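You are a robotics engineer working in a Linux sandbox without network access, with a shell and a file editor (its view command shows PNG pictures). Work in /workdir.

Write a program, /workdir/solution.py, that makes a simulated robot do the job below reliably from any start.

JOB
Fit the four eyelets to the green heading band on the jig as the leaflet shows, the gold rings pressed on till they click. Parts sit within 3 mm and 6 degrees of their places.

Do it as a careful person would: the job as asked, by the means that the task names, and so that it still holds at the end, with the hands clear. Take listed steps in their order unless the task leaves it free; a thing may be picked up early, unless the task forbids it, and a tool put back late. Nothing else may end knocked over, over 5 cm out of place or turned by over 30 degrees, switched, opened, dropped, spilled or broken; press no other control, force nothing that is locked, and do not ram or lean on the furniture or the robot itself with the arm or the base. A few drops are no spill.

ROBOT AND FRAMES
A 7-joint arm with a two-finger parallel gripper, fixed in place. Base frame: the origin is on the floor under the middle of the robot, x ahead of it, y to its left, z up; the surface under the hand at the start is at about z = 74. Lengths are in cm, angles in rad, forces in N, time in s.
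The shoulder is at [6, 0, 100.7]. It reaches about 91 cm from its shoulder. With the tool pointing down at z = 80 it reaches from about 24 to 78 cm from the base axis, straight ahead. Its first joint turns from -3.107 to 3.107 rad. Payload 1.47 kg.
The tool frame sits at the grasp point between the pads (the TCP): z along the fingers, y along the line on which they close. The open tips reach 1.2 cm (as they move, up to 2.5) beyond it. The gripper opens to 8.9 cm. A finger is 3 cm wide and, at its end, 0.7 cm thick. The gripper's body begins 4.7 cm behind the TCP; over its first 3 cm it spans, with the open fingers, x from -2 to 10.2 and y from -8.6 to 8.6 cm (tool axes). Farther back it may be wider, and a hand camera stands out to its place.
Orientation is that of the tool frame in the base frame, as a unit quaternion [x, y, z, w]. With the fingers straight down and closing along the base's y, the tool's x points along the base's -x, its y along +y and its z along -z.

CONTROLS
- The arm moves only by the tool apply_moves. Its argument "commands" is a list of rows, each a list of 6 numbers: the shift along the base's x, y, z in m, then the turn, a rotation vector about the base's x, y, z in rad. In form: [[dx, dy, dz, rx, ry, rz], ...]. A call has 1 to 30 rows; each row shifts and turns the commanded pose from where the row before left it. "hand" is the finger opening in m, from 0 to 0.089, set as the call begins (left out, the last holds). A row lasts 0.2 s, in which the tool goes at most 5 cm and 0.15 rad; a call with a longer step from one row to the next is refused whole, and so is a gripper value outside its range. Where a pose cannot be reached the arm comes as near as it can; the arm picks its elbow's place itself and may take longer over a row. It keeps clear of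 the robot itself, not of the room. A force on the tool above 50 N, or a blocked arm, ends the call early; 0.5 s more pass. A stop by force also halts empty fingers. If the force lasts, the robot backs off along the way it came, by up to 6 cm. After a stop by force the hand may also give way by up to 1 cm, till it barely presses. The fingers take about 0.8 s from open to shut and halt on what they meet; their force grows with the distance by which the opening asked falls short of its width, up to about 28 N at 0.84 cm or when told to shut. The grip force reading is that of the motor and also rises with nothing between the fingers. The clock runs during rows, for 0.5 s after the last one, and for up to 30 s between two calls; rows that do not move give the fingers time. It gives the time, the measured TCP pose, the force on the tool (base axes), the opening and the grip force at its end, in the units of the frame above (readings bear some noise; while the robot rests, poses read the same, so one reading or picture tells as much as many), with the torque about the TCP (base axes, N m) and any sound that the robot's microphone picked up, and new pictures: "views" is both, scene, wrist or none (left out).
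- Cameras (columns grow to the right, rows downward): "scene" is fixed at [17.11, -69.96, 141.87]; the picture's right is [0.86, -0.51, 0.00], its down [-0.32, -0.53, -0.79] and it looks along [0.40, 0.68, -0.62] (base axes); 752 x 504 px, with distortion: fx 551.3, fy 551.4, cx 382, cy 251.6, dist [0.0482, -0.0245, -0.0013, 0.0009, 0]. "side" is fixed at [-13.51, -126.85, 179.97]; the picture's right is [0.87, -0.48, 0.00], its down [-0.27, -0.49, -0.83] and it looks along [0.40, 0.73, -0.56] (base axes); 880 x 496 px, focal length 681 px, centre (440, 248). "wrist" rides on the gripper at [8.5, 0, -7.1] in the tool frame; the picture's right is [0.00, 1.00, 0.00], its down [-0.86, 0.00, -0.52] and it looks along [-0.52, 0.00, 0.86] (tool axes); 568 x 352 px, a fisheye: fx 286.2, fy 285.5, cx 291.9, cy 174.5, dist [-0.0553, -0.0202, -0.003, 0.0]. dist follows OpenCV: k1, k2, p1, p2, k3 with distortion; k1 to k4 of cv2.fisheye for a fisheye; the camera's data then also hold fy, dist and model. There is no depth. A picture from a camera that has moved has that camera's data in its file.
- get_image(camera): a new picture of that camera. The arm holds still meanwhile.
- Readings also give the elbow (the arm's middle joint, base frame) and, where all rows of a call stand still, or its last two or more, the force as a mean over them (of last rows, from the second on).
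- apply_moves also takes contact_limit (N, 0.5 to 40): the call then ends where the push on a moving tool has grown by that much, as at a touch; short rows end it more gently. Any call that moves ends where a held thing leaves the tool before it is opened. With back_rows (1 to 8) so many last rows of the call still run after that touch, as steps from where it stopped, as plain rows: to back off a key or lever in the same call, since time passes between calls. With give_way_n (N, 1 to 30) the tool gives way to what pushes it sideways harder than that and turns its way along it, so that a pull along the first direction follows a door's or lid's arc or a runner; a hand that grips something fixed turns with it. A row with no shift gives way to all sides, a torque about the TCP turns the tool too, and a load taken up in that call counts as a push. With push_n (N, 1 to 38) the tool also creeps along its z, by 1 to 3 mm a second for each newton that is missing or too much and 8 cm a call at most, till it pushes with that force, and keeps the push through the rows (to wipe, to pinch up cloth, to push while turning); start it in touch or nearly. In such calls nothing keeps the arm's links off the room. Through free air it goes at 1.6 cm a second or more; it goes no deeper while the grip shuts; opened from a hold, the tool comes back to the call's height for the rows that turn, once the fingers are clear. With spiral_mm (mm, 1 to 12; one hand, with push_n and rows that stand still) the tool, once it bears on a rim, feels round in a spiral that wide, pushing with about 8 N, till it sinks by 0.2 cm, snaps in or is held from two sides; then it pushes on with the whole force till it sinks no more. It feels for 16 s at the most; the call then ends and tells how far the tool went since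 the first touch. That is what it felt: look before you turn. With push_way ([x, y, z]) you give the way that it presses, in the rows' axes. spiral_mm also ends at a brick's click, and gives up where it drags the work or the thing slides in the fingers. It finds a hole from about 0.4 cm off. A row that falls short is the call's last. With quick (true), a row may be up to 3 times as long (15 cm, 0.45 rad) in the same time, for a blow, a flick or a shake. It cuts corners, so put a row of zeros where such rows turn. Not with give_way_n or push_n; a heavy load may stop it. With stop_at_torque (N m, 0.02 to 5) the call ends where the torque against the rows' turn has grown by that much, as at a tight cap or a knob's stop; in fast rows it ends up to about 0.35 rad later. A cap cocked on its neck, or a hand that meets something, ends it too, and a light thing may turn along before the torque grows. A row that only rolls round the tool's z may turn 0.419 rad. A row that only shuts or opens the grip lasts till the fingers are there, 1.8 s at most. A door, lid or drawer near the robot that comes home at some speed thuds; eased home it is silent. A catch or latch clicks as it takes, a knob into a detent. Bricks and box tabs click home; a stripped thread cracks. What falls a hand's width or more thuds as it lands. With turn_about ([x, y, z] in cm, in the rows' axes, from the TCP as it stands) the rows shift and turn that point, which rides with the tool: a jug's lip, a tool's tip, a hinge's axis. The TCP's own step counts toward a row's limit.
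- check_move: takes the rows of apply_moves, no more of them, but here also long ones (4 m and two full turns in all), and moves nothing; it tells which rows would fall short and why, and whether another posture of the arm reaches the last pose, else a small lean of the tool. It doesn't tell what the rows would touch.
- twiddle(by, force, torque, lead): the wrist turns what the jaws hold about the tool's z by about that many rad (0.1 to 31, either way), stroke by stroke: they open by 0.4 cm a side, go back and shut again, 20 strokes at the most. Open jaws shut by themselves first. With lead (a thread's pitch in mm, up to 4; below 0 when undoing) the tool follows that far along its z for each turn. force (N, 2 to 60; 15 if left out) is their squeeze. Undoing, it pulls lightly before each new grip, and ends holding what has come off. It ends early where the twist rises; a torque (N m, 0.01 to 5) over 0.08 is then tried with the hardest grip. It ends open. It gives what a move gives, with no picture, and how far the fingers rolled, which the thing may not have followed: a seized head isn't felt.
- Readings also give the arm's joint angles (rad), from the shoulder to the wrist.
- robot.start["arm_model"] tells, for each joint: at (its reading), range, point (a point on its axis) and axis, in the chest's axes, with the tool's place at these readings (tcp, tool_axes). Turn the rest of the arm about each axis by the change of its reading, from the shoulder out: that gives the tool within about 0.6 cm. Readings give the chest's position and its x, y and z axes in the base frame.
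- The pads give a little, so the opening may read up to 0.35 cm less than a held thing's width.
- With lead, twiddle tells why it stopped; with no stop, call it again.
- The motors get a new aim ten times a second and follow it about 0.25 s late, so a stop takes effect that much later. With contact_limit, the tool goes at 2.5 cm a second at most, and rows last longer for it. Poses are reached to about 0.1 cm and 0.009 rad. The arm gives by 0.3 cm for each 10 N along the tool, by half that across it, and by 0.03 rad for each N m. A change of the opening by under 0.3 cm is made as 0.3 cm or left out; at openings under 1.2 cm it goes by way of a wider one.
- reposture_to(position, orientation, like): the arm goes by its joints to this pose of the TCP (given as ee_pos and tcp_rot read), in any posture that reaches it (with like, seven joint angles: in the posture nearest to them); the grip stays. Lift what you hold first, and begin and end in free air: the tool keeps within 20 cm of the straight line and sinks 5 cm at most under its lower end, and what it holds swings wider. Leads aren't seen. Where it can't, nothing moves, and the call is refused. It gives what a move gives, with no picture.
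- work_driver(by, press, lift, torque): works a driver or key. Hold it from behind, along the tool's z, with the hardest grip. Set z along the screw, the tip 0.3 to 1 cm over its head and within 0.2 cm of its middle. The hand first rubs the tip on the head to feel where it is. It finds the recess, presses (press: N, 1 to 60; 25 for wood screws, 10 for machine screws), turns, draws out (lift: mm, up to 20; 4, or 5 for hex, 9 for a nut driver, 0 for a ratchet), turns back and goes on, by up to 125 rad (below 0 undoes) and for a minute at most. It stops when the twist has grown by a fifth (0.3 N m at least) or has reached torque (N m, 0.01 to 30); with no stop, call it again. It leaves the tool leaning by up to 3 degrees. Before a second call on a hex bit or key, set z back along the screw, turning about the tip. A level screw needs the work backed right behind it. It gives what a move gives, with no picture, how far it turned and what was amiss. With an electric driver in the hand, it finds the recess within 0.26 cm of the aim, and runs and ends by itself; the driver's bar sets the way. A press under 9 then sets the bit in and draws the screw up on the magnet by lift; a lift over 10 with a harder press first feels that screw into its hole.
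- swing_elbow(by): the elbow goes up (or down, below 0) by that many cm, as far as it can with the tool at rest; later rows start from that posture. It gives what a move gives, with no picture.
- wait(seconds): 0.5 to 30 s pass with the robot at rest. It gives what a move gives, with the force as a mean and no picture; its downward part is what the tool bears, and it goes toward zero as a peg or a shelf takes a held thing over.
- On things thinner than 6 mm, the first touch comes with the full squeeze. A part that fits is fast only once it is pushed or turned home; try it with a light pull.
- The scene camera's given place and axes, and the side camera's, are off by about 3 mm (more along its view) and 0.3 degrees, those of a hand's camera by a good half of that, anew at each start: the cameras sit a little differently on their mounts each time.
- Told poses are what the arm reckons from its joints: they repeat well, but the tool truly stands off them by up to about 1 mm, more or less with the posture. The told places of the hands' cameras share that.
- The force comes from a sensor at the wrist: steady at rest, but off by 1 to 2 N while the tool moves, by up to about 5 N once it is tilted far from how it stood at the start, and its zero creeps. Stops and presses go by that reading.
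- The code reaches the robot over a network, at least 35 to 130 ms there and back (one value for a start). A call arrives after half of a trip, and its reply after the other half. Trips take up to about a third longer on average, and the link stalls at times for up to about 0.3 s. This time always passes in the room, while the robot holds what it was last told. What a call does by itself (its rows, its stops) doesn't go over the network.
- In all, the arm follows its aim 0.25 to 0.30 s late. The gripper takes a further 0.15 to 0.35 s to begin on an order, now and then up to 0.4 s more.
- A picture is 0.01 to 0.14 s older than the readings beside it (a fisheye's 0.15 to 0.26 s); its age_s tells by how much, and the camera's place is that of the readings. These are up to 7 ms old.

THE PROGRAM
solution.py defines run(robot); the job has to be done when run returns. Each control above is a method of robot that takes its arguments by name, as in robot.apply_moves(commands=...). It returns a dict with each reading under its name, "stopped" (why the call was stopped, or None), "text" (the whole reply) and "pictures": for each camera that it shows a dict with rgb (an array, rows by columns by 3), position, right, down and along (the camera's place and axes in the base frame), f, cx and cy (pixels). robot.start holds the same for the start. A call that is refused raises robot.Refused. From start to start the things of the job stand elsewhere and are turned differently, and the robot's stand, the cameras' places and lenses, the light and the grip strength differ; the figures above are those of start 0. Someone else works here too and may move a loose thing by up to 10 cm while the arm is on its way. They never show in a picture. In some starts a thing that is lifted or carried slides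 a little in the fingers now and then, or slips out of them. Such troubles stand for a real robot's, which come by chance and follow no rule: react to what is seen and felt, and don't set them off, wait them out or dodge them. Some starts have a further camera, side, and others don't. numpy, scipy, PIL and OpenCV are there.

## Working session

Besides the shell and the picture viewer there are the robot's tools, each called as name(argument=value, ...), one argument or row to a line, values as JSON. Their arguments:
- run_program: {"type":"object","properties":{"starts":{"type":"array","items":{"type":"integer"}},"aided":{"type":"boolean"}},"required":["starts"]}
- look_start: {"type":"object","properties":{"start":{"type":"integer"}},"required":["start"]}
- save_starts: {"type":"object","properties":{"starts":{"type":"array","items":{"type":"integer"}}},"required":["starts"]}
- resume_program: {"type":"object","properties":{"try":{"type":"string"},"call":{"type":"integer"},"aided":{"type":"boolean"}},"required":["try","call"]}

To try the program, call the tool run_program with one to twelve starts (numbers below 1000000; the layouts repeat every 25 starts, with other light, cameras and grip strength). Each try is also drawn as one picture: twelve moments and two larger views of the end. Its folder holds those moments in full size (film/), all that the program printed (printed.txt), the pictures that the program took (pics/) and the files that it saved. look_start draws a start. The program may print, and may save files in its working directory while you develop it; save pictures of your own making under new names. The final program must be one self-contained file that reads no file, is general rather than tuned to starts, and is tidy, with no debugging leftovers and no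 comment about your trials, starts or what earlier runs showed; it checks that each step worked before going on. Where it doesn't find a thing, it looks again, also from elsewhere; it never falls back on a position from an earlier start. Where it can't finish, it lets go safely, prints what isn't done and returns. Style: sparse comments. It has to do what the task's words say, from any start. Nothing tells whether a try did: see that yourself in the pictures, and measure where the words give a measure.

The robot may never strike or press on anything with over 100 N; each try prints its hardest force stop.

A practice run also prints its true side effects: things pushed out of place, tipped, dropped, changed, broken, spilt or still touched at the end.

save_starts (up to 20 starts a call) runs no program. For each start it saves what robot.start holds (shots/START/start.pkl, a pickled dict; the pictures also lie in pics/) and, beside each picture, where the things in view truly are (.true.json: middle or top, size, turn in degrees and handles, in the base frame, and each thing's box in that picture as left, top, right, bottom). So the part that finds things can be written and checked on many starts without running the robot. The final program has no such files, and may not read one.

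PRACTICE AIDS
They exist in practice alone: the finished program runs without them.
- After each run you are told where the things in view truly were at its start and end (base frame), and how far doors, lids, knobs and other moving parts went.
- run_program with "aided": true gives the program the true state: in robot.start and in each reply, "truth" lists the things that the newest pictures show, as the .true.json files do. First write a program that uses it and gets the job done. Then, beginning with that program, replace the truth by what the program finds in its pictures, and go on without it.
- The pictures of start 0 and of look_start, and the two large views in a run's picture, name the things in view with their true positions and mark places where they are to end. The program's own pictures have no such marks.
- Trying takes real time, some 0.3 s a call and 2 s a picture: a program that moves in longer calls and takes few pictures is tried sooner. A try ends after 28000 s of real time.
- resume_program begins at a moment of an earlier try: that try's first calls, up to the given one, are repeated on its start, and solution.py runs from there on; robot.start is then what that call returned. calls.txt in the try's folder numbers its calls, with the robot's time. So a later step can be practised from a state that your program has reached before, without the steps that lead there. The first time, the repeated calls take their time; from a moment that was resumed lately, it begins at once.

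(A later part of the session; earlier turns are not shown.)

```bash
cd /workdir && ls && wc -l src/*.py && cat src/a_head.py src/b_view.py
```

```text
__pycache__
base.py
build.sh
cam0.py
debug.py
dev.py
exp.sh
lg.sh
mont.py
mr.sh
pics
presses.py
resume.py
runs
shots
solution.py
src
start0
sub.py
tmp
  120 src/a_head.py
  102 src/b_view.py
  188 src/c_fit.py
  141 src/d_search.py
  175 src/e_arm.py
  578 src/f_job.py
 1304 total
"""Fit four eyelets to the heading band: collars on the pegs, band over them, gold rings pressed on."""
from collections import defaultdict
from contextlib import suppress
from dataclasses import dataclass, replace
from itertools import product

import cv2
import numpy as np
from scipy import ndimage
from scipy.spatial.transform import Rotation

# Lengths in cm. A part's frame lies in the middle of its underside, z along its axis.
UP = np.array([0.0, 0.0, 1.0])
TABLE_Z = 74.0
STATIONS = (-15.0, -5.0, 5.0, 15.0)
JIG_SIZE = (46.0, 8.6, 1.5)
BAND_SIZE = (40.0, 6.0, 0.36)
LEAFLET_SIZE = (19.3, 42.0, 26.5)
SLAT_H, REST_H = 0.9, 1.6
RING_R, BARREL_R, BORE_R = 2.25, 1.5, 1.24
FLANGE_H, COLLAR_H, GOLD_H, PEG_H = 0.39, 1.36, 0.8, 1.05
FULL_OPEN = 8.85


# ---------------------------------------------------------------- geometry

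def turn(rotvec):
    return Rotation.from_rotvec(rotvec).as_matrix()


def rotvec(R):
    return Rotation.from_matrix(R).as_rotvec()


def norm(v):
    return np.linalg.norm(v, axis=-1)


def wrap(angle, period=2 * np.pi):
    return (angle + period / 2) % period - period / 2


def aligning(a, b):
    """The shortest rotation that takes the direction a to b."""
    axis = np.cross(a, b)
    return turn(axis / (norm(axis) + 1e-12) * np.arctan2(norm(axis), np.dot(a, b)))


def tool_axes(heading, lean=0.0):
    """Fingers down, the camera's side towards heading, the tips leaning that way."""
    return turn(UP * heading) @ turn([0, -lean, 0]) @ np.diag([1.0, -1.0, -1.0])


def tip_reach(opening):
    """How far the finger tips stand beyond the TCP."""
    return float(np.interp(opening, [0, 1.5, 3, 4.5, 6, 7, 8.9], [2.44, 2.48, 2.46, 2.35, 2.11, 1.88, 1.22]))


def circle(count):
    angles = np.linspace(0, 2 * np.pi, count, endpoint=False)
    return np.stack([np.cos(angles), np.sin(angles), 0 * angles], -1)


def lattice(*axes):
    return np.stack(np.meshgrid(*axes, indexing="ij"), -1).astype(float)


def box_points(low, high, step):
    axes = [np.linspace(a, b, int(np.ceil(abs(b - a) / step)) + 1) for a, b in zip(low, high)]
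    return lattice(*axes).reshape(-1, 3)


def slab_pieces(size):
    """Points that span a long box, in pieces short enough to stay convex in a fisheye's picture."""
    length, width, height = size
    piece = box_points((0, -width / 2, 0), (length / 8, width / 2, height), 1.5)
    return np.array([piece + [length * k / 8, 0, 0] for k in range(-4, 4)])


@dataclass(eq=False)
class Pose:
    R: np.ndarray
    p: np.ndarray

    def __call__(self, points):
        return np.asarray(points, float) @ self.R.T + self.p

    def __matmul__(self, other):
        return Pose(self.R @ other.R, self(other.p))

    def inv(self):
        return Pose(self.R.T, -self.R.T @ self.p)

    def shifted(self, by):
        return Pose(self.R, self.p + by)

    def angle_to(self, other):
        return np.arccos(np.clip(((self.R * other.R).sum() - 1) / 2, -1, 1))

    @property
    def axis(self):
        return self.R[:, 2]

    @property
    def heading(self):
        return np.arctan2(self.R[1, 0], self.R[0, 0])

    @property
    def tilt(self):
        return np.arccos(np.clip(self.R[2, 2], -1, 1))


def level(p, heading=0.0):
    return Pose(turn(UP * heading), np.array(p, float))


def tool_pose(reply):
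    return Pose(Rotation.from_quat(reply["tcp_rot"]).as_matrix(), np.array(reply["ee_pos"], float))


# ---------------------------------------------------------------- pictures

def ramp(value, low, high):
    return np.clip((value - low) / (high - low), 0, 1)


def white_balance(rgb):
    """Gains that make the red table top read (1, 0.61, 0.58) and grey things neutral."""
    pixels = cv2.blur(np.asarray(rgb, np.float32), (5, 5)).reshape(-1, 3) + 1
    r, g, b = pixels.T
    red = (r > 45) & (g < 0.7 * r) & (b > 0.72 * g)
    if red.sum() < 500:
        return np.array([1, 1.07, 1.18]) / 125
    return np.array([1, 0.61, 0.58]) / np.median(pixels[red], axis=0)


class View:
    """A picture with its camera and soft colour classes."""

    def __init__(self, picture, gains=None, mount=None, reply=None):
        u, _, vt = np.linalg.svd(np.array([picture["right"], picture["down"], picture["along"]], float).T)
        self.pose = Pose(u @ vt, np.array(picture["position"], float))
        if mount is not None:
            self.pose = self.pose @ mount
        self.focal = np.array([picture["f"], picture.get("fy", picture["f"])])
        self.centre = np.array([picture["cx"], picture["cy"]])
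        self.dist = np.array(picture.get("dist", np.zeros(5)), float)
        self.fisheye = picture.get("model") == "fisheye"
        raw = np.asarray(picture["rgb"], np.float32)
        gains = white_balance(raw) if gains is None else gains
        self.rgb = cv2.GaussianBlur(raw * gains.astype(np.float32), (0, 0), 0.7)
        self.clear = np.ones(raw.shape[:2], np.float32)
        if reply is not None:
            self.mask_hand(tool_pose(reply), reply["grip_width"])
        self.classify(ramp(cv2.blur(raw.min(axis=2), (3, 3)), 205, 230))

    def classify(self, glare):
        r, g, b = np.moveaxis(self.rgb, -1, 0)
        top = self.rgb.max(axis=2) + 0.03
        pale = ramp((top - 0.03 - self.rgb.min(axis=2)) / top, 0.36, 0.12)
        yellow, green = (g - b) / top, (g - r) / top
        gold = ramp(b / top, 0.52, 0.3) * ramp((r - g) / top, -0.1, 0.05)
        self.maps = {
            "grey": np.maximum(pale, glare),
            "white": np.maximum(pale * ramp(top, 0.3, 0.5) * ramp(green, 0.2, 0.1), glare),
            "light": ramp(self.rgb.min(axis=2), 0.1, 1.5),
            "dark": ramp(r, 0.95, 0.3),
            "peg": ramp(top, 0.8, 0.55) * pale,
            "green": ramp(green, -0.1, 0.25),
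            "gold": gold * ramp(top, 0.1, 0.25),
            "shiny": gold * ramp(top, 0.5, 0.75),
            "wood": ramp(yellow, 0.1, 0.18) * ramp((r - g) / top, 0.0, 0.08),
            "table": ramp(yellow, 0.18, 0.1) * ramp((r - g) / top, 0.15, 0.27),
        }

    def mask_hand(self, tool, opening):
        tip, half = tip_reach(opening), opening / 2
        for side in (-1, 1):
            for low, high in (((-1.6, half - 0.08, -4.5), (1.6, half + 0.95, tip + 0.1)),
                              ((-1.6, half, -4.5), (1.6, half + 1.6, tip - 1.4)),
                              ((-1.8, half + 0.5, -5.5), (1.8, half + 4.5, tip - 4.0))):
                outline = self.project(tool(box_points(low, high, 1.0) * [1, side, 1]))
                cv2.fillConvexPoly(self.clear, cv2.convexHull(outline.round().astype(np.int32)), 0)
        rows, cols = np.indices(self.clear.shape)
        self.clear[np.hypot(cols - self.centre[0], rows - self.centre[1]) > 0.95 * self.focal[0]] = 0
        self.clear[rows > self.centre[1] + 0.53 * self.focal[1]] = 0

    def project(self, points):
        x, y, z = np.moveaxis((np.asarray(points, float) - self.pose.p) @ self.pose.R, -1, 0)
        k = self.dist
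        if self.fisheye:
            off = np.hypot(x, y) + 1e-9
            t = np.minimum(np.arctan2(off, z), 1.3)
            scale = t * np.polyval([k[3], k[2], k[1], k[0], 1], t * t) / off
            flat = np.stack([x * scale, y * scale], -1)
        else:
            x, y = (np.clip(v / np.maximum(z, 1e-3), -1, 1) for v in (x, y))
            r2 = x * x + y * y
            scale = np.polyval([k[4], k[1], k[0], 1], r2)
            flat = np.stack([x * scale + 2 * k[2] * x * y + k[3] * (r2 + 2 * x * x),
                             y * scale + 2 * k[3] * x * y + k[2] * (r2 + 2 * y * y)], -1)
        return flat * self.focal + self.centre

    @staticmethod
    def sample(image, pixels):
        return ndimage.map_coordinates(image, [pixels[..., 1], pixels[..., 0]], order=1)

    def without(self, pieces):
        """The clear part of the picture, less these convex pieces and a margin round them."""
        mask = np.ones_like(self.clear)
        for piece in pieces:
            cv2.fillConvexPoly(mask, cv2.convexHull(self.project(piece).astype(np.int32)), 0)
        return cv2.erode(mask, np.ones((9, 9))) * self.clear

    def sees(self, points):
        return self.sample(self.clear, self.project(points)) > 0.99

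    def share(self, colour, points):
        """How much each point looks like that colour; 0 where it is hidden."""
        return self.sample(self.maps[colour] * self.clear, self.project(points))
```

```bash
cd /workdir && cat src/e_arm.py src/f_job.py
```

```text
# ---------------------------------------------------------------- the arm

class Mishap(Exception):
    """A step went wrong and may be tried again."""


def mirrored(points):
    return np.vstack([points, points * [1, -1, 1]])


def finger_points(width, opening, margin=0.0):
    """The lower ends of the fingers, swept from the opening to the width."""
    tip = tip_reach(width)
    return mirrored(np.vstack([
        box_points((-1.5 - margin, width / 2, tip), (1.5 + margin, opening / 2 + 0.7 + margin, tip), 0.45),
        box_points((-1.5, width / 2, tip - 3), (1.5, opening / 2 + 1.4, tip - 1.5), 1.5)]))


def body_points(opening):
    """The links, the camera and the wrist."""
    return np.vstack([box_points((-2, -opening / 2 - 4.2, -7.7), (2, opening / 2 + 4.2, -3), 4),
                      box_points((2, -2.5, -11), (10.5, 2.5, -4.7), 4),
                      box_points((10.5, -2.5, -11), (12, 2.5, -7), 5),
                      box_points((-4, -5, -15), (4, 5, -10), 5),
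                      box_points((-5, -5, -28), (5, 5, -16), 6)])


def hand_points(opening):
    return np.vstack([body_points(opening), finger_points(opening, opening)])


def row(shift, twist=(0, 0, 0)):
    return [*(float(v) / 100 for v in shift), *map(float, twist)]


class Arm:
    STILL = row((0, 0, 0))

    def __init__(self, robot):
        self.robot, self.reply = robot, robot.start
        self.clicks = []  # where the tool was at each click
        self.aim = self.tool
        model = robot.start["arm_model"]
        joints = np.array(model["point"], float)
        self.shoulder = robot.start["chest position"] + joints[1] @ np.array(robot.start["chest axes"])
        self.span = norm(joints[3] - joints[1]) + norm(joints[5] - joints[3])
        hand = model["tcp"] - joints[5]
        self.hand_length = abs(hand @ model["axis"][6])
        self.wrist_offset = np.sqrt(max(hand @ hand - self.hand_length ** 2, 0))

    @property
    def tool(self):
        return tool_pose(self.reply)

    @property
    def opening(self):
        return self.reply["grip_width"]

    @property
    def push(self):
        return self.reply["wrist_force"][2]

    @property
    def twisted(self):
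        """Whether the elbow or the wrist has wandered sideways, which costs reach."""
        joints = self.reply["joint angles"]
        return max(abs(joints[2]), abs(joints[4])) > 0.6

    def bearing(self, point):
        return np.arctan2(point[1] - self.shoulder[1], point[0] - self.shoulder[0])

    def ahead(self, bearing, distance, z):
        return at_height(self.shoulder + turn(UP * bearing) @ [distance, 0, 0], z)

    def spin(self, tool):
        """The tool's turn about its own axis, 0 with the camera facing away from the shoulder."""
        upright = Pose(aligning(tool.axis, -UP) @ tool.R, tool.p)
        return wrap(upright.heading - self.bearing(tool.p))

    def spare_reach(self, tool):
        way = tool([0, 0, -self.hand_length]) - self.shoulder
        along = way @ tool.axis
        return self.span - np.hypot(along, norm(way - along * tool.axis) - self.wrist_offset)

    def between(self, start, goal, step):
        """Poses from start to goal, turning the way that keeps the last joint in its range."""
        first = self.spin(start)
        if abs(first) > 2.5:
            first = wrap(first + self.reply["joint angles"][6]) - self.reply["joint angles"][6]
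        ends = np.array([[*pose.p, *rotvec(aligning(-UP, pose.axis)), spin + self.bearing(pose.p)]
                         for pose, spin in ((start, first), (goal, self.spin(goal)))])
        way = ends[1] - ends[0]
        count = int(max(norm(way[:3]) / step, (norm(way[3:6]) + abs(way[6])) / 0.13)) + 1
        return [Pose(turn(v[3:6]) @ tool_axes(v[6]), v[:3]) for v in np.linspace(*ends, count + 1)[1:]]

    def send(self, rows, opening=None, **options):
        if opening is not None:
            options["hand"] = opening / 100
        self.reply = self.robot.apply_moves(commands=rows, **options)
        if any(sound in str(self.reply.get("heard")) for sound in ("snap", "click")):
            self.clicks.append(self.tool.p)
        return self.reply["stopped"]

    def move(self, *goals, step=4.0, **options):
        """Go through the goals; gives the reason for an early stop, if there was one."""
        poses = [self.aim]
        for goal in goals:
            poses += self.between(poses[-1], goal, step) + [goal]
        rows = [row(b.p - a.p, rotvec(b.R @ a.R.T)) for a, b in zip(poses, poses[1:])]
        stopped = None
        while rows and not stopped:
            stopped, rows = self.send(rows[:30], **options), rows[30:]
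            if "out of reach" in self.reply["text"]:
                break
        # Rows count from the commanded pose, which the readings give only roughly: average them.
        shift, twist = self.tool.p - poses[-1].p, rotvec(self.tool.R @ poses[-1].R.T)
        share = 1.0 if stopped or norm(shift) > 0.3 or norm(twist) > 0.03 else 0.5
        self.aim = Pose(turn(share * twist) @ poses[-1].R, poses[-1].p + share * shift)
        return stopped

    def is_at(self, goal, distance, angle):
        return norm(self.tool.p - goal.p) < distance and self.tool.angle_to(goal) < angle

    def go(self, *goals, **options):
        stopped = self.move(*goals, **options)
        if not stopped and not self.is_at(goals[-1], 0.3, 0.03) and self.is_at(goals[-1], 3, 0.3):
            stopped = self.feel(goals[-1], 6, 0.5)
        if stopped or not self.is_at(goals[-1], 0.6, 0.06):
            raise Mishap(stopped or "a pose was out of reach")

    def settle(self, goal):
        """Go there slowly and exactly."""
        for _ in range(3):
            self.go(goal, step=0.4, contact_limit=6)
            if self.is_at(Pose(goal.R, at_height(goal.p, self.tool.p[2])), 0.06, 0.007):
                break

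    def feel(self, goal, force=4.0, step=0.15):
        """Go towards the goal till something is touched."""
        return self.move(goal, step=step, contact_limit=force)

    def rise(self, by, step=0.7):
        goal = self.tool.shifted(UP * by)
        if self.move(goal, step=step):
            self.move(goal, step=step)

    def untwist(self):
        tool = self.tool
        self.reply = self.robot.reposture_to(
            position=tool.p.tolist(), orientation=Rotation.from_matrix(tool.R).as_quat().tolist(),
            like=[float(self.bearing(tool.p)), 0.1, 0, 2.1, 0, 1.1, 0])
        self.aim = self.tool

    def set_opening(self, opening):
        self.send([self.STILL] * 2, opening)

    def press(self, force, **options):
        self.send([self.STILL] * 6, push_n=force, push_way=[0, 0, -1], **options)
        self.aim = self.tool

    def bear_down(self, upright, by):
        """Push that much deeper. The arm bends outwards under load, so steer against the sideways force."""
        shift = turn(UP * self.bearing(upright.p)) @ [-0.3 * by, 0, -by]
        shift[:2] += 0.02 * np.array(self.reply["wrist_force"][:2])
        twist = 0.5 * rotvec(upright.R @ self.tool.R.T)
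        stopped = self.send([row(shift / 2, twist / 2)] * 2)
        self.aim = self.tool if stopped else Pose(turn(twist) @ self.aim.R, self.aim.p + shift)
        return stopped

    def ease_off(self):
        for _ in range(3):
            if self.push > 4:
                self.press(1, give_way_n=1.5)


# ---------------------------------------------------------------- the job

TRAVEL_H = 4.6
HOVER_H = 3.3
FLUSH = 0.0
BAND_TOP = FLANGE_H + BAND_SIZE[2]
REST_OFFSET = 13.0
PRESS_STANCES = ((0.0, 1.3), (1.2, 2.0))  # spin and opening
BACK_LEAN, TOPPLE = -0.62, 1.95


@dataclass(eq=False)
class Part:
    name: str
    shape: Shape
    colour: str      # by which it is spotted from afar
    contrast: float  # how clearly it has to stand out
    width: float     # where it is gripped
    squeeze: float   # by how much the opening asked for falls short of that
    depths: tuple    # heights of the finger tips over its underside, the best first
    reaches: tuple   # the edge searches that suit it where it lies
    waist: float     # the height down to which the pads have to cover its side

    @property
    def opening(self):
        return self.width + 1.3

    def grip_pose(self, frame, depth, lean):
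        """Leaning pads take the part nearer to their lower corners."""
        inset = max(0.35, (self.waist - depth) / (abs(np.tan(lean)) + 1e-6))
        ahead = np.sign(lean) * max(1.5 * np.cos(lean) - inset, 0)
        return tips_at(frame @ level([ahead, 0, depth]), self.width, lean)

    def pieces(self):
        if self.shape is HOLES:
            return slab_pieces(BAND_SIZE)
        return [np.vstack([circle(24) * r + UP * h for r, h in np.vstack(self.shape.sections)])]


COLLAR_RING = Part("collar ring", COLLAR, "white", 0.45, 2 * BARREL_R, np.inf, (FLANGE_H + 0.1,), (10, 6, 3, 3, 0, 0), 0.75)
GOLD_RING = Part("gold ring", GOLD, "gold", 0.28, 2 * RING_R, np.inf, (-0.2, FLUSH), (10, 6, 3, 2, 2), 0.15)
HEADING_BAND = Part("heading band", HOLES, "green", 0.45, BAND_SIZE[1], 0.45, (-0.5, FLUSH), (14, 10, 6, 3, 2, 2), 0.15)
OVERTURNED = {COLLAR_RING: replace(COLLAR_RING, shape=COLLAR.overturned(), width=2 * RING_R, depths=(0.7,), waist=1.0),
              GOLD_RING: replace(GOLD_RING, shape=GOLD.overturned(), depths=(0.2,), waist=0.45)}


def tips_at(frame, opening, lean=0.0):
    """The tool's pose with the lowest corners of its finger tips level with the frame."""
    axes = tool_axes(0, lean)
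    return frame @ Pose(axes, UP * 1.5 * abs(np.sin(lean)) - axes[:, 2] * tip_reach(opening))


def backed_off(tool, by):
    """The tool moved up as steeply as it can without shifting towards either finger."""
    way = UP - tool.R[:, 1] * tool.R[2, 1]
    return tool.shifted(by * way / norm(way))


def across_hems(pose):
    """The band as the fingers meet it. The hand leans only a little, so that a pad gets down to the lower hem."""
    slope = np.arcsin(pose.R[2, 1])
    excess = slope - np.clip(slope, -0.22, 0.22)
    width = BAND_SIZE[1] * np.cos(excess) + BAND_SIZE[2] * abs(np.sin(excess))
    frame = pose @ Pose(turn([-excess, 0, 0]), 0 * UP) @ level(-UP * BAND_SIZE[1] / 2 * abs(np.sin(excess)))
    return replace(HEADING_BAND, width=width), frame


class Job:
    def __init__(self, robot):
        self.robot, self.arm, self.room = robot, Arm(robot), Room()
        self.gains = white_balance(robot.start["pictures"]["wrist"]["rgb"])
        self.fixed_cameras = [name for name in robot.start["pictures"] if name != "wrist"]
        self.eye = self.arm.tool.inv()(robot.start["pictures"]["wrist"]["position"])
        self.mount = None
        self.held = self.hold = None
        self.failed_grips = []
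        self.collars, self.band_laid, self.clicked = set(), False, set()

    # ---- looking and travelling

    def look(self, camera="wrist"):
        picture = self.robot.get_image(camera=camera)["pictures"][camera]
        return View(picture, self.gains, self.mount, self.arm.reply) if camera == "wrist" else View(picture)

    def seat(self, station, height=0.0):
        return self.room.jig([station, 0, height])

    def is_free(self, tool, opening):
        return (self.arm.spare_reach(tool) > 0.8 and abs(self.arm.spin(tool)) < 2.3
                and tool(body_points(opening))[:, 2].min() > self.room.table_z + 2.5
                and self.room.clearance(tool(hand_points(opening))) > 0.3)

    def travel(self, goal, opening=None):
        """Go up, across and down to the goal, round the leaflet if it is in the way."""
        arm = self.arm
        hand = hand_points(max(arm.opening, opening or 0))

        def raised(tool):
            return tool.shifted(UP * max(0, self.room.table_z + TRAVEL_H - tool(hand)[:, 2].min()))

        def drawn_in(tool, by):
            out = (tool.p - arm.shoulder) * [1, 1, 0]
            return tool.shifted(-out / norm(out) * np.clip(norm(out) - 40, 0, by))

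        def clearance(route):
            poses = [pose for a, b in zip(route, route[1:]) for pose in arm.between(a, b, 2.0)]
            return min(self.room.clearance(pose(hand)) for pose in poses)

        start, end = raised(arm.aim), raised(goal)
        if start.p[2] > arm.aim.p[2] + 0.1:
            arm.go(start, step=1.5)
        routes = [[start, end]] + [[start, drawn_in(start, by), drawn_in(end, by), end] for by in (10, 20, 35)]
        enough = min(3.0, *(self.room.clearance(pose(hand)) - 0.1 for pose in (start, end)))
        route = max(routes, key=lambda r: min(clearance(r), enough))
        arm.go(*route[1:], goal, step=3.0 if self.held else 4.5, opening=opening)

    def untwist(self):
        if self.arm.twisted:
            bearing = self.arm.bearing(self.arm.tool.p)
            self.travel(Pose(tool_axes(bearing), self.arm.ahead(bearing, 44, self.room.table_z + 18)))
            self.arm.untwist()

    def look_at(self, point, height, heading=None):
        """A picture with the finger tips that high over the point."""
        self.untwist()
        spins = (0, 0.4, -0.4, 0.8, -0.8, 1.4, -1.4) if heading is None else (heading - self.arm.bearing(point),)
        for back, spin, lean in product((0, 4, 9), spins, (0, 0.3, 0.55, 0.8)):
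            frame = level(point + UP * height, self.arm.bearing(point) + spin) @ level([-back, 0, 0])
            tool = tips_at(frame, 0, lean)
            if self.is_free(tool, FULL_OPEN) and self.arm.spare_reach(tool) > 2:
                self.travel(tool, FULL_OPEN)
                return self.look()
        raise Mishap("a place could not be looked at")

    def overview(self, bearing, distance=52.0):
        self.untwist()
        place = self.arm.ahead(bearing, distance, self.room.table_z + 30)
        self.travel(Pose(tool_axes(bearing, 0.7), place), FULL_OPEN)
        return self.look()

    def views_around(self):
        """Pictures from ever more places."""
        yield self.look()
        for distance, bearing in product((52.0, 36.0), (0.0, 0.6, -0.6)):
            yield from map(self.look, self.fixed_cameras)
            yield self.overview(bearing, distance)

    # ---- getting to know the table

    def survey(self):
        room = self.room
        views = [self.look()] + [self.overview(bearing) for bearing in (-0.4, 0.6, 0.0)]
        fixed = [self.look(name) for name in self.fixed_cameras]
        room.outline = find_table(views + fixed, room.table_z)
        room.leaflet = find_leaflet(views[1:], room.table_z) or find_leaflet(fixed, room.table_z)
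        room.jig = find_jig(views + fixed + [self.overview(0.0, 38.0)]) or find_jig(list(self.views_around()))
        if room.jig is None:
            raise Mishap("the jig was not found")
        self.touch_jig()
        views = [self.look_at(self.seat(station), height, heading) for heading, station, height in
                 ((1.5, 0, 11), (1.5, 10, 5), (0, 10, 5), (0, 0, 12), (0, -10, 5), (-1.5, -10, 5), (-1.5, 0, 11))]
        jig, mount, quality = calibrate(views, room.jig)
        if quality < 0.6:
< truncated lines 340-452 >
...  return self.approach_ring(part, spot)
        raise Mishap(f"no loose {part.name} was found where it can be gripped")

    def take_band(self):
        z = self.room.table_z + REST_H + BAND_SIZE[2]
        guess = next(filter(None, (find_band([view], z) for view in self.views_around())), None)
        views = [self.look_at(guess.p, 15.0)] if guess else []
        guess = guess and find_band(views, z)
        if guess is None:
            raise Mishap("the heading band was not found")
        pose = guess.shifted(-UP * BAND_SIZE[2])
        for height in (7.0, 3.5, None):
            fit = fit_free(BAND, views, pose, twist=(0.3, 0.3, 0.1), reaches=HEADING_BAND.reaches)
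            if min(fit.quality, fit_level(BAND, views[-1:], fit.pose, 0.05, reaches=(2,)).quality) < 0.55:
                raise Mishap("the heading band could not be measured")
            pose = fit.pose
            part, frame = across_hems(pose)
            _, tool = self.plan_grip(part, [frame, frame @ level([0, 0, 0], np.pi)], [0.0], views)
            if height:
                self.travel(backed_off(tool, height), part.opening)
                views.append(self.look())
        try:
            self.grip(part, pose, tool)
        except Mishap:
            if not self.holding and abs(pose.R[2, 1]) > 0.15:
                self.drag_uphill(pose)
            raise

    def drag_uphill(self, band):
        """Hook the fingers into the inner holes of a leaning band and draw its lower hem free."""
        uphill = level(band.p, band.heading + np.sign(band.R[2, 1]) * np.pi / 2)
        tool = tips_at(level(uphill([-0.7, 0, 0]), wrap(uphill.heading, np.pi)), FULL_OPEN)
        self.travel(tool.shifted(UP * HOVER_H), FULL_OPEN)
        self.arm.feel(tool, 3.0, 0.25)
        self.arm.feel(self.arm.tool.shifted(4 * uphill.R[:, 0] + 0.2 * UP), 5.0, 0.3)

    def grip(self, part, frame, tool):
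        arm = self.arm
        self.failed_grips.append(tool)
        arm.settle(backed_off(tool, 1.8))
        # The tips come forward as they shut and must not scrape, so feel whether there is room for that.
        stretch = UP * (tip_reach(part.width) - tip_reach(part.opening) + 0.08)
        over_flange = part is COLLAR_RING
        if arm.feel(tool if over_flange else tool.shifted(-stretch), 3.0, 0.2) or not over_flange:
            if arm.tool.p[2] - tool.p[2] > part.waist - part.depths[0] + 0.1:
                raise Mishap(f"the fingers met something beside a {part.name}")
            arm.go(arm.aim.shifted(stretch))
        arm.set_opening(max(0, part.width - part.squeeze))
        if abs(arm.opening - part.width) > 0.4:
            arm.set_opening(max(part.opening, arm.opening + 0.5))
            raise Mishap(f"the grip on a {part.name} failed")
        self.held, hold = part, arm.tool.inv() @ frame
        self.hold = Pose(hold.R, hold.p * [1, 0, 1])
        self.check_hold(resting=True)
        arm.go(arm.aim.shifted(UP * 1.5), step=0.5)
        self.failed_grips.pop()

    @property
    def holding(self):
        return self.held is not None and self.arm.opening > self.held.width - 0.35

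    def check_hold(self, resting=False):
        """Measure how the part sits between the fingers; gives the picture and how far the part has shifted."""
        part, hold, tool = self.held, self.hold, self.arm.tool
        if not self.holding:
            raise Mishap(f"a {part.name} slipped out of the fingers")
        view = self.look()

        def fit(sink, start=(0, 0)):
            def place(values, _):
                return tool @ Pose(turn([0, values[3], values[4]]) @ hold.R, hold.p + values[:3])
            return fit_outline(part.shape, [view], place, [0.6, 0.1, sink, 0.3, 0.01],
                               start=[start[0], 0, 0, start[1], 0])

        # Depth shows poorly, so it is left free only once the part is seen to have shifted.
        best = fit(1e-3)
        if not resting and (abs(best.values[0]) > 0.15 or abs(best.values[3]) > 0.05 or best.quality < 0.45):
            best = best_of(fit(0.4, start) for start in product((0, -0.5, 0.5), (0, -0.3, 0.3)))
        if best.quality > 0.3:
            self.hold = tool.inv() @ best.pose
        elif not resting:
            raise Mishap(f"a {part.name} could not be made out between the fingers")
        return view, norm(self.hold.p - hold.p) + 2 * self.hold.angle_to(hold)

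    # ---- putting a part down

    def carrying(self, pose):
        """The tool's pose that brings the held part to this pose."""
        return pose @ self.hold.inv()

    def height_over(self, target):
        return (self.arm.tool @ self.hold).p[2] - target.p[2]

    def release(self):
        """Slacken and lift the tips off first: springing open, they would flick what they touch."""
        part, self.held = self.held, None
        self.arm.ease_off()
        self.arm.move(self.arm.aim.shifted(UP * 0.1), opening=part.width - 0.3)
        self.arm.set_opening(part.opening)

    def let_go(self):
        """Set down whatever is held on what lies under it, and lift the hand clear."""
        arm = self.arm
        if self.holding:
            if arm.push < 3:
                arm.feel(arm.aim.shifted(-UP * (self.height_over(level(UP * self.room.table_z)) + 0.5)), step=0.25)
            self.release()
        self.held = None
        arm.rise(np.clip(self.room.table_z + 10 - arm.tool.p[2], 0, 6), 1.2)

    def bring_over(self, target, height, marker=None):
        """Carry the part to just over the target, checking its hold and, by the marker, the target."""
        for _ in range(3):
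            hover = target.shifted(UP * HOVER_H)
            if marker:
                eye = self.carrying(hover)(self.eye) - hover.p
                hover = hover.shifted(-target.R[:, 0] * (4.8 - HOVER_H * (eye @ target.R[:, 0]) / eye[2]))
            self.travel(self.carrying(hover))
            view, change = self.check_hold()
            if change < 0.4:
                break
        if marker:
            seen = fit_level(marker, [view], level(at_height(target.p, self.room.jig.p[2])), 0.2, reaches=(5, 3, 0, 0))
            if seen.quality > 0.6 and norm(seen.values[:2]) < 0.3:
                target = target.shifted(seen.values[:3])
        self.arm.settle(self.carrying(target.shifted(UP * height)))
        return target

    def put_onto(self, target, entry, enough, marker=None):
        """Lower the part over what stands entry high on the target, till it is less than enough above it."""
        arm, floor = self.arm, self.seat(0, BAND_TOP * self.band_laid)[2]

        def is_down(limit):
            tips = arm.tool(finger_points(arm.opening, arm.opening))
            return self.height_over(target) < limit or tips[:, 2].min() < floor + 0.15

        for _ in range(2):
            exact = self.bring_over(target, entry + 0.45, marker)
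            arm.feel(self.carrying(exact.shifted(-UP * 0.3)))
            for options in (dict(give_way_n=1.5), dict(spiral_mm=5)):
                if self.holding and not is_down(enough):
                    arm.press(7, **options)
            if is_down(max(enough, entry - 0.35)):
                return self.release()
            arm.ease_off()
        raise Mishap(f"a {self.held.name} would not go on")

    def ring_target(self, point):
        for spin in (0, 0.5, -0.5, 1, -1, 1.6, -1.6):
            target = level(point, self.arm.bearing(point) + spin)
            if self.is_free(self.carrying(target), self.held.opening):
                return target
        raise Mishap(f"a {self.held.name} sits too far askew in the fingers")

    def bare_place(self):
        """A place with nothing but table round it, facing sideways, where the hand can lie nearly flat."""
        arm, z = self.arm, self.room.table_z
        view = self.look_at(arm.ahead(0, 38, z), 25.0)
        areas = box_points((-7, -5, 0), (4, 5, 0), 0.5), box_points((-17, -9, 0), (17, 9, 0), 0.7)
        places = [level(arm.ahead(bearing, 34, z), bearing + np.pi / 2) for bearing in np.arange(-7, 8) / 10]
        return max(places, key=lambda place: sum(view.share("table", place(area)).mean() for area in areas))

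    def turn_over(self, part, spot):
        """Set the ring down on a bare place, tip it past upright there and let it topple."""
        place = self.bare_place()
        lying, frame, tool = self.approach_ring(part, spot)
        self.grip(lying, frame, tool)
        self.bring_over(place, 1.0)
        self.let_go()
        tool = lying.grip_pose(place, FLUSH, BACK_LEAN)
        self.travel(tool.shifted(UP * TRAVEL_H))
        self.grip(lying, place, tool)
        self.travel(self.carrying(place @ Pose(turn([0, -TOPPLE, 0]), UP * (RING_R + TRAVEL_H))))
        self.let_go()

    # ---- the leaflet's steps

    def state_of(self, station, view):
        """What lies uppermost at that peg: peg, collar, band, gold, or else a muddle with or without the band."""
        def share(colour, radius, height):
            return np.mean(view.share(colour, self.seat(station, height) + radius * circle(24)) > 0.5)

        def sits(shape, least, height=0.0, finest=0):
            fit = fit_level(shape, [view], level(self.seat(station, height)), reaches=(6, 3, finest, finest))
            return fit.quality > least and norm(fit.values[:2]) < 0.3

        green = share("green", 2.5, BAND_TOP)
        if green > 0.15:
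            if sits(GOLD, 0.4, BAND_TOP, 2) and sits(RIM, 0.72):
                return "gold"
            return "band" if green > 0.85 and sits(RIM, 0.72) else "band muddle"
        if share("wood", 2.0, 0) > 0.85:
            return "peg"
        return "collar" if sits(RIM, 0.72) and sits(FLANGE, 0.62) else "muddle"

    def inspect(self):
        """The stations by their states; an unclear one gets a second, closer look."""
        stations = defaultdict(set)
        for pair in sorted((STATIONS[:2], STATIONS[2:]), key=lambda p: norm(self.seat(p[0]) - self.arm.tool.p)):
            view = self.look_at(self.seat(np.mean(pair)), 9.0)
            for station in pair:
                state = self.state_of(station, view)
                if "muddle" in state:
                    state = self.state_of(station, self.look_at(self.seat(station), 7.0))
                stations[state].add(station)
        return stations

    def place_ring(self, part, vacant, muddled):
        """Put a ring, from a muddled station if there is one, on the farthest vacant station."""
        lying, frame, tool = self.find_ring(part, [self.seat(station) for station in muddled])
        if lying is not part:
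            return self.turn_over(part, frame.p)
        vacant = vacant or {station for station in muddled if norm(self.seat(station) - frame.p) < 5.5}
        if not vacant:
            raise Mishap(f"no peg is seen to be ready for a {part.name}")
        station = max(vacant, key=lambda s: norm(self.seat(s) - frame.p))
        self.grip(part, frame, tool)
        if part is COLLAR_RING:
            self.put_onto(self.ring_target(self.seat(station)), PEG_H, 0.25, PEG)
        else:
            self.put_onto(self.ring_target(self.seat(station, BAND_TOP)), COLLAR_H - BAND_TOP, 0.34, RIM)

    def move_band(self, onto_collars):
        """Lay the band over the collars, or else back on its rest, where it can be taken squarely."""
        self.take_band()
        heading = (self.arm.tool @ self.hold).heading
        heading += wrap(self.room.jig.heading - heading, np.pi)
        if onto_collars and abs(self.hold.axis[1]) < 0.05:
            self.put_onto(level(self.seat(0, FLANGE_H), heading), COLLAR_H - FLANGE_H, 0.35)
        else:
            rest = max((self.room.jig([0, side * REST_OFFSET, 0]) for side in (-1, 1)), key=norm)
            self.bring_over(level(rest, heading), 2.5)
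            self.let_go()

    def press_home(self, station, spin, opening):
        """Press the gold ring that lies on its collar from above, ever harder, till it clicks."""
        arm, point = self.arm, self.seat(station, BAND_TOP + GOLD_H + 0.6)
        tool = tips_at(level(point, arm.bearing(point) + spin), opening)
        self.travel(tool.shifted(UP * 1.5), opening)
        arm.settle(tool)
        lies_flat = arm.feel(tool.shifted(-UP), 3, 0.1) and arm.tool.p[2] < tool.p[2] - 0.15
        for _ in range(16 if lies_flat else 0):
            slid = norm((arm.tool.p - tool.p)[:2]) > 0.3
            if arm.clicks or slid or arm.push > 42 or arm.bear_down(tool, 0.22):
                break
        arm.rise(2.0)
        self.note_clicks()
        return station in self.clicked

    def note_clicks(self):
        places, self.arm.clicks = self.arm.clicks, []
        self.clicked |= {s for s, place in product(STATIONS, places) if norm((self.seat(s) - place)[:2]) < 3}

    def advance(self):
        """Look at the jig and take the step that is due; true once the job is seen to be done."""
        if self.mount is None:
            self.survey()
        showing, every = self.inspect(), set(STATIONS)
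        banded = showing["band"] | showing["gold"]
        self.band_laid = banded == every or self.band_laid and bool(self.clicked or len(banded) >= 2)
        self.collars = every if self.band_laid else showing["collar"]
        self.note_clicks()
        self.clicked -= showing["band"]
        if self.clicked == every:
            if showing["gold"] != every:
                raise Mishap("a gold ring that clicked is not seen in its place")
            return True
        if self.band_laid and showing["gold"] - self.clicked:
            station = min(showing["gold"] - self.clicked)
            if not any(self.press_home(station, *stance) for stance in PRESS_STANCES):
                self.place_ring(GOLD_RING, set(), {station})
        elif self.band_laid:
            self.place_ring(GOLD_RING, showing["band"], every - banded - self.clicked)
        elif self.collars == every or banded or showing["band muddle"]:
            self.move_band(onto_collars=self.collars == every)
        else:
            self.place_ring(COLLAR_RING, showing["peg"], showing["muddle"])
        return False

    def missing(self):
        count = len(STATIONS)
        return (f"{count - len(self.collars)} collar rings are not seen on their pegs, "
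                f"the band is {'on' if self.band_laid else 'not on'} the jig, "
                f"{count - len(self.clicked)} gold rings are not pressed home")


def run(robot):
    job, done, troubles = Job(robot), False, []
    for _ in range(40):
        try:
            done, troubles = job.advance(), []
        except (Mishap, robot.Refused) as mishap:
            troubles.append(str(mishap))
            job.let_go()
        if done or len(troubles) == 6:
            break
    job.let_go()
    job.arm.move(job.arm.aim.shifted(UP * 6), opening=FULL_OPEN)
    if done:
        print("All four eyelets are fitted and have clicked.")
    else:
        print(f"Not done: {job.missing()} ({troubles[-1] if troubles else 'a step could not be confirmed'}).")
```

```bash
cd /workdir && sed -n 160,285p src/f_job.py
```

```text
        self.touch_jig()
        views = [self.look_at(self.seat(station), height, heading) for heading, station, height in
                 ((1.5, 0, 11), (1.5, 10, 5), (0, 10, 5), (0, 0, 12), (0, -10, 5), (-1.5, -10, 5), (-1.5, 0, 11))]
        jig, mount, quality = calibrate(views, room.jig)
        if quality < 0.6:
            raise Mishap("the jig's pegs could not be measured")
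        room.jig, self.mount = jig, mount

    def touch_jig(self):
        room = self.room
        tool = tips_at(level(room.jig.p), 0)
        self.travel(tool.shifted(UP * HOVER_H), opening=0)
        if not (self.arm.feel(tool.shifted(UP * 0.6), 3, 0.4) or self.arm.feel(tool.shifted(-UP * 1.5), 2.5, 0.08)):
            raise Mishap("the jig was not felt")
        room.jig = room.jig.shifted(UP * (self.arm.tool.p[2] - tool.p[2]))
        room.table_z = room.jig.p[2] - JIG_SIZE[2]

    # ---- taking a part

    def filled_seats(self, part):
        if part is COLLAR_RING:
            return [self.seat(station) for station in self.collars]
        return [self.seat(station, BAND_TOP) for station in self.clicked]

    def loose_rings(self, part, view):
        """Where the view shows rings that aren't fitted yet."""
        return [spot for spot in find_rings(view, part.colour, self.room.table_z + 1.2, part.contrast)
                if self.room.inside_table(spot) > 1.5 and self.room.off_leaflet(spot) > 0
                and all(norm(np.cross(seat + 0.4 * UP - spot, view.pose.p - spot)) > 1.5 * norm(view.pose.p - spot)
                        for seat in self.filled_seats(part))]

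    def measure_ring(self, part, views, spot):
        """The fit of the ring that the last view shows at the spot, or else nearest to it."""
        spots = [s for s in self.loose_rings(part, views[-1]) if norm((s - spot)[:2]) < 14] + [spot]
        spots.sort(key=lambda s: 3.0 if s is spot else norm((s - spot)[:2]))
        return next(filter(None, (self.fit_ring(part, views, s) for s in spots[:2])), None)

    def fit_ring(self, part, views, spot):
        """Tries the ring in several stances, either way up. Drops views that the last one has outdated."""
        sight = views[-1].pose.p - spot
        stances = [np.eye(3)] + [turn(turn(UP * a) @ [0.45, 0, 0]) for a in np.arange(5) * 0.4 * np.pi]
        guesses = [(shape, Pose(R, spot + sight / sight[2] * rise - R[:, 2] * 0.5))
                   for shape, rise, R in product((part.shape, OVERTURNED[part].shape), (-0.4, 1.2), stances)]

        def doubt(fit):
            sunk = self.room.table_z - fit.shape.lowest(fit.pose)
            return 0.5 * max(0, sunk - 0.3) + 0.1 * fit.pose.tilt

        def best(views, guesses):
            return best_of((fit_free(shape, views, pose, reaches=part.reaches) for shape, pose in guesses), doubt)

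        fit = best(views[-1:], guesses)
        if max(fit.quality, fit.accuracy) < 0.3:
            return None
        if part is GOLD_RING:
            upright = not shows_flat_face(views[-1], fit.pose)
            guesses = [(shape, pose) for shape, pose in guesses if (shape is GOLD) == upright]
            fit = best(views[-1:], guesses)
        if len(views) > 1:
            joint = best(views, [(fit.shape, fit.pose)] + guesses)
            if joint.quality > fit.quality - 0.2:
                fit = joint
            else:
                del views[:-1]
        if fit.pose.tilt < 0.08:
            fit = fit_level(fit.shape, views, level(fit.pose.p), rise=1.0, reaches=part.reaches)
        fitted = any(norm(fit.pose.p - seat) < 0.7 for seat in self.filled_seats(part))
        return fit if (fit.quality > 0.4 or fit.accuracy > 0.5) and not fitted else None

    def plan_grip(self, part, frames, leans, views):
        """Of the part's equivalent frames, the one that is best to grip, and the tool's pose for it."""
        arm, room = self.arm, self.room
        plans = [(frame, part.grip_pose(frame, depth, lean), abs(lean) + 2 * (depth != part.depths[0]))
                 for frame, lean, depth in product(frames, leans, part.depths)]
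        plans = [p for p in plans if arm.spare_reach(p[1]) > 0.8 and abs(arm.spin(p[1])) < 2.3]
        if plans:
            hand = hand_points(part.opening)
            costs = np.array([
                cost + 0.1 * arm.spin(tool) ** 2 + 0.3 * tool.angle_to(arm.tool)
                + 0.2 * max(0, 3 - arm.spare_reach(tool)) + 0.5 * max(0, 2.5 - room.clearance(tool(hand)))
                + sum(3 * ramp(tool.angle_to(other), 0.6, 0.2) for other in self.failed_grips
                      if norm(tool.p - other.p) < 4)
                for _, tool, cost in plans])
            itself = frames[0](part.pieces())
            for margin, weight in ((0.1, 8.0), (0.7, 1.0)):
                tips = np.array([tool(finger_points(part.width, part.opening, margin)) for _, tool, _ in plans])
                costs += weight * np.maximum(room.heights(tips, views, itself) - tips[..., 2], 0).max(axis=1)
            for frame, tool, _ in (plans[index] for index in np.argsort(costs)):
                if all(self.is_free(backed_off(tool, rise), part.opening) for rise in (0, 3.5)):
                    return frame, tool
        raise Mishap(f"a {part.name} lies where it can't be gripped")

    def approach_ring(self, part, spot):
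        """Hover over the ring near the spot till a fresh picture confirms the grip."""
        views, above = [self.look_at(spot, 8.0)], None
        for _ in range(6):
            fit = self.measure_ring(part, views, spot)
            if fit is None:
                break
            lying, spot = part if fit.shape is part.shape else OVERTURNED[part], fit.pose(0.5 * UP)
            frames = [Pose(aligning(UP, fit.pose.axis) @ turn(UP * (self.arm.bearing(spot) + spin)), fit.pose.p)
                      for spin in np.radians(np.arange(-130, 131, 10))]
            frame, tool = self.plan_grip(lying, frames, np.arange(-3, 12) / 10, views)
            hover, above = above, backed_off(tool, 3.5)
            if hover and len(views) > 1 and norm(above.p - hover.p) < 1 and above.angle_to(hover) < 0.3:
                return lying, frame, tool
            self.travel(above, lying.opening)
            views = views[-2:] + [self.look()]
        raise Mishap(f"a {part.name} was lost from sight")

    def find_ring(self, part, first):
        tried = []
        for view in self.views_around():
            for spot in first + self.loose_rings(part, view):
                if sum(norm(spot - other) < 3 for other in tried) < 2:
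                    tried.append(spot)
                    with suppress(Mishap):
                        return self.approach_ring(part, spot)
        raise Mishap(f"no loose {part.name} was found where it can be gripped")

    def take_band(self):
        z = self.room.table_z + REST_H + BAND_SIZE[2]
        guess = next(filter(None, (find_band([view], z) for view in self.views_around())), None)
        views = [self.look_at(guess.p, 15.0)] if guess else []
        guess = guess and find_band(views, z)
        if guess is None:
```

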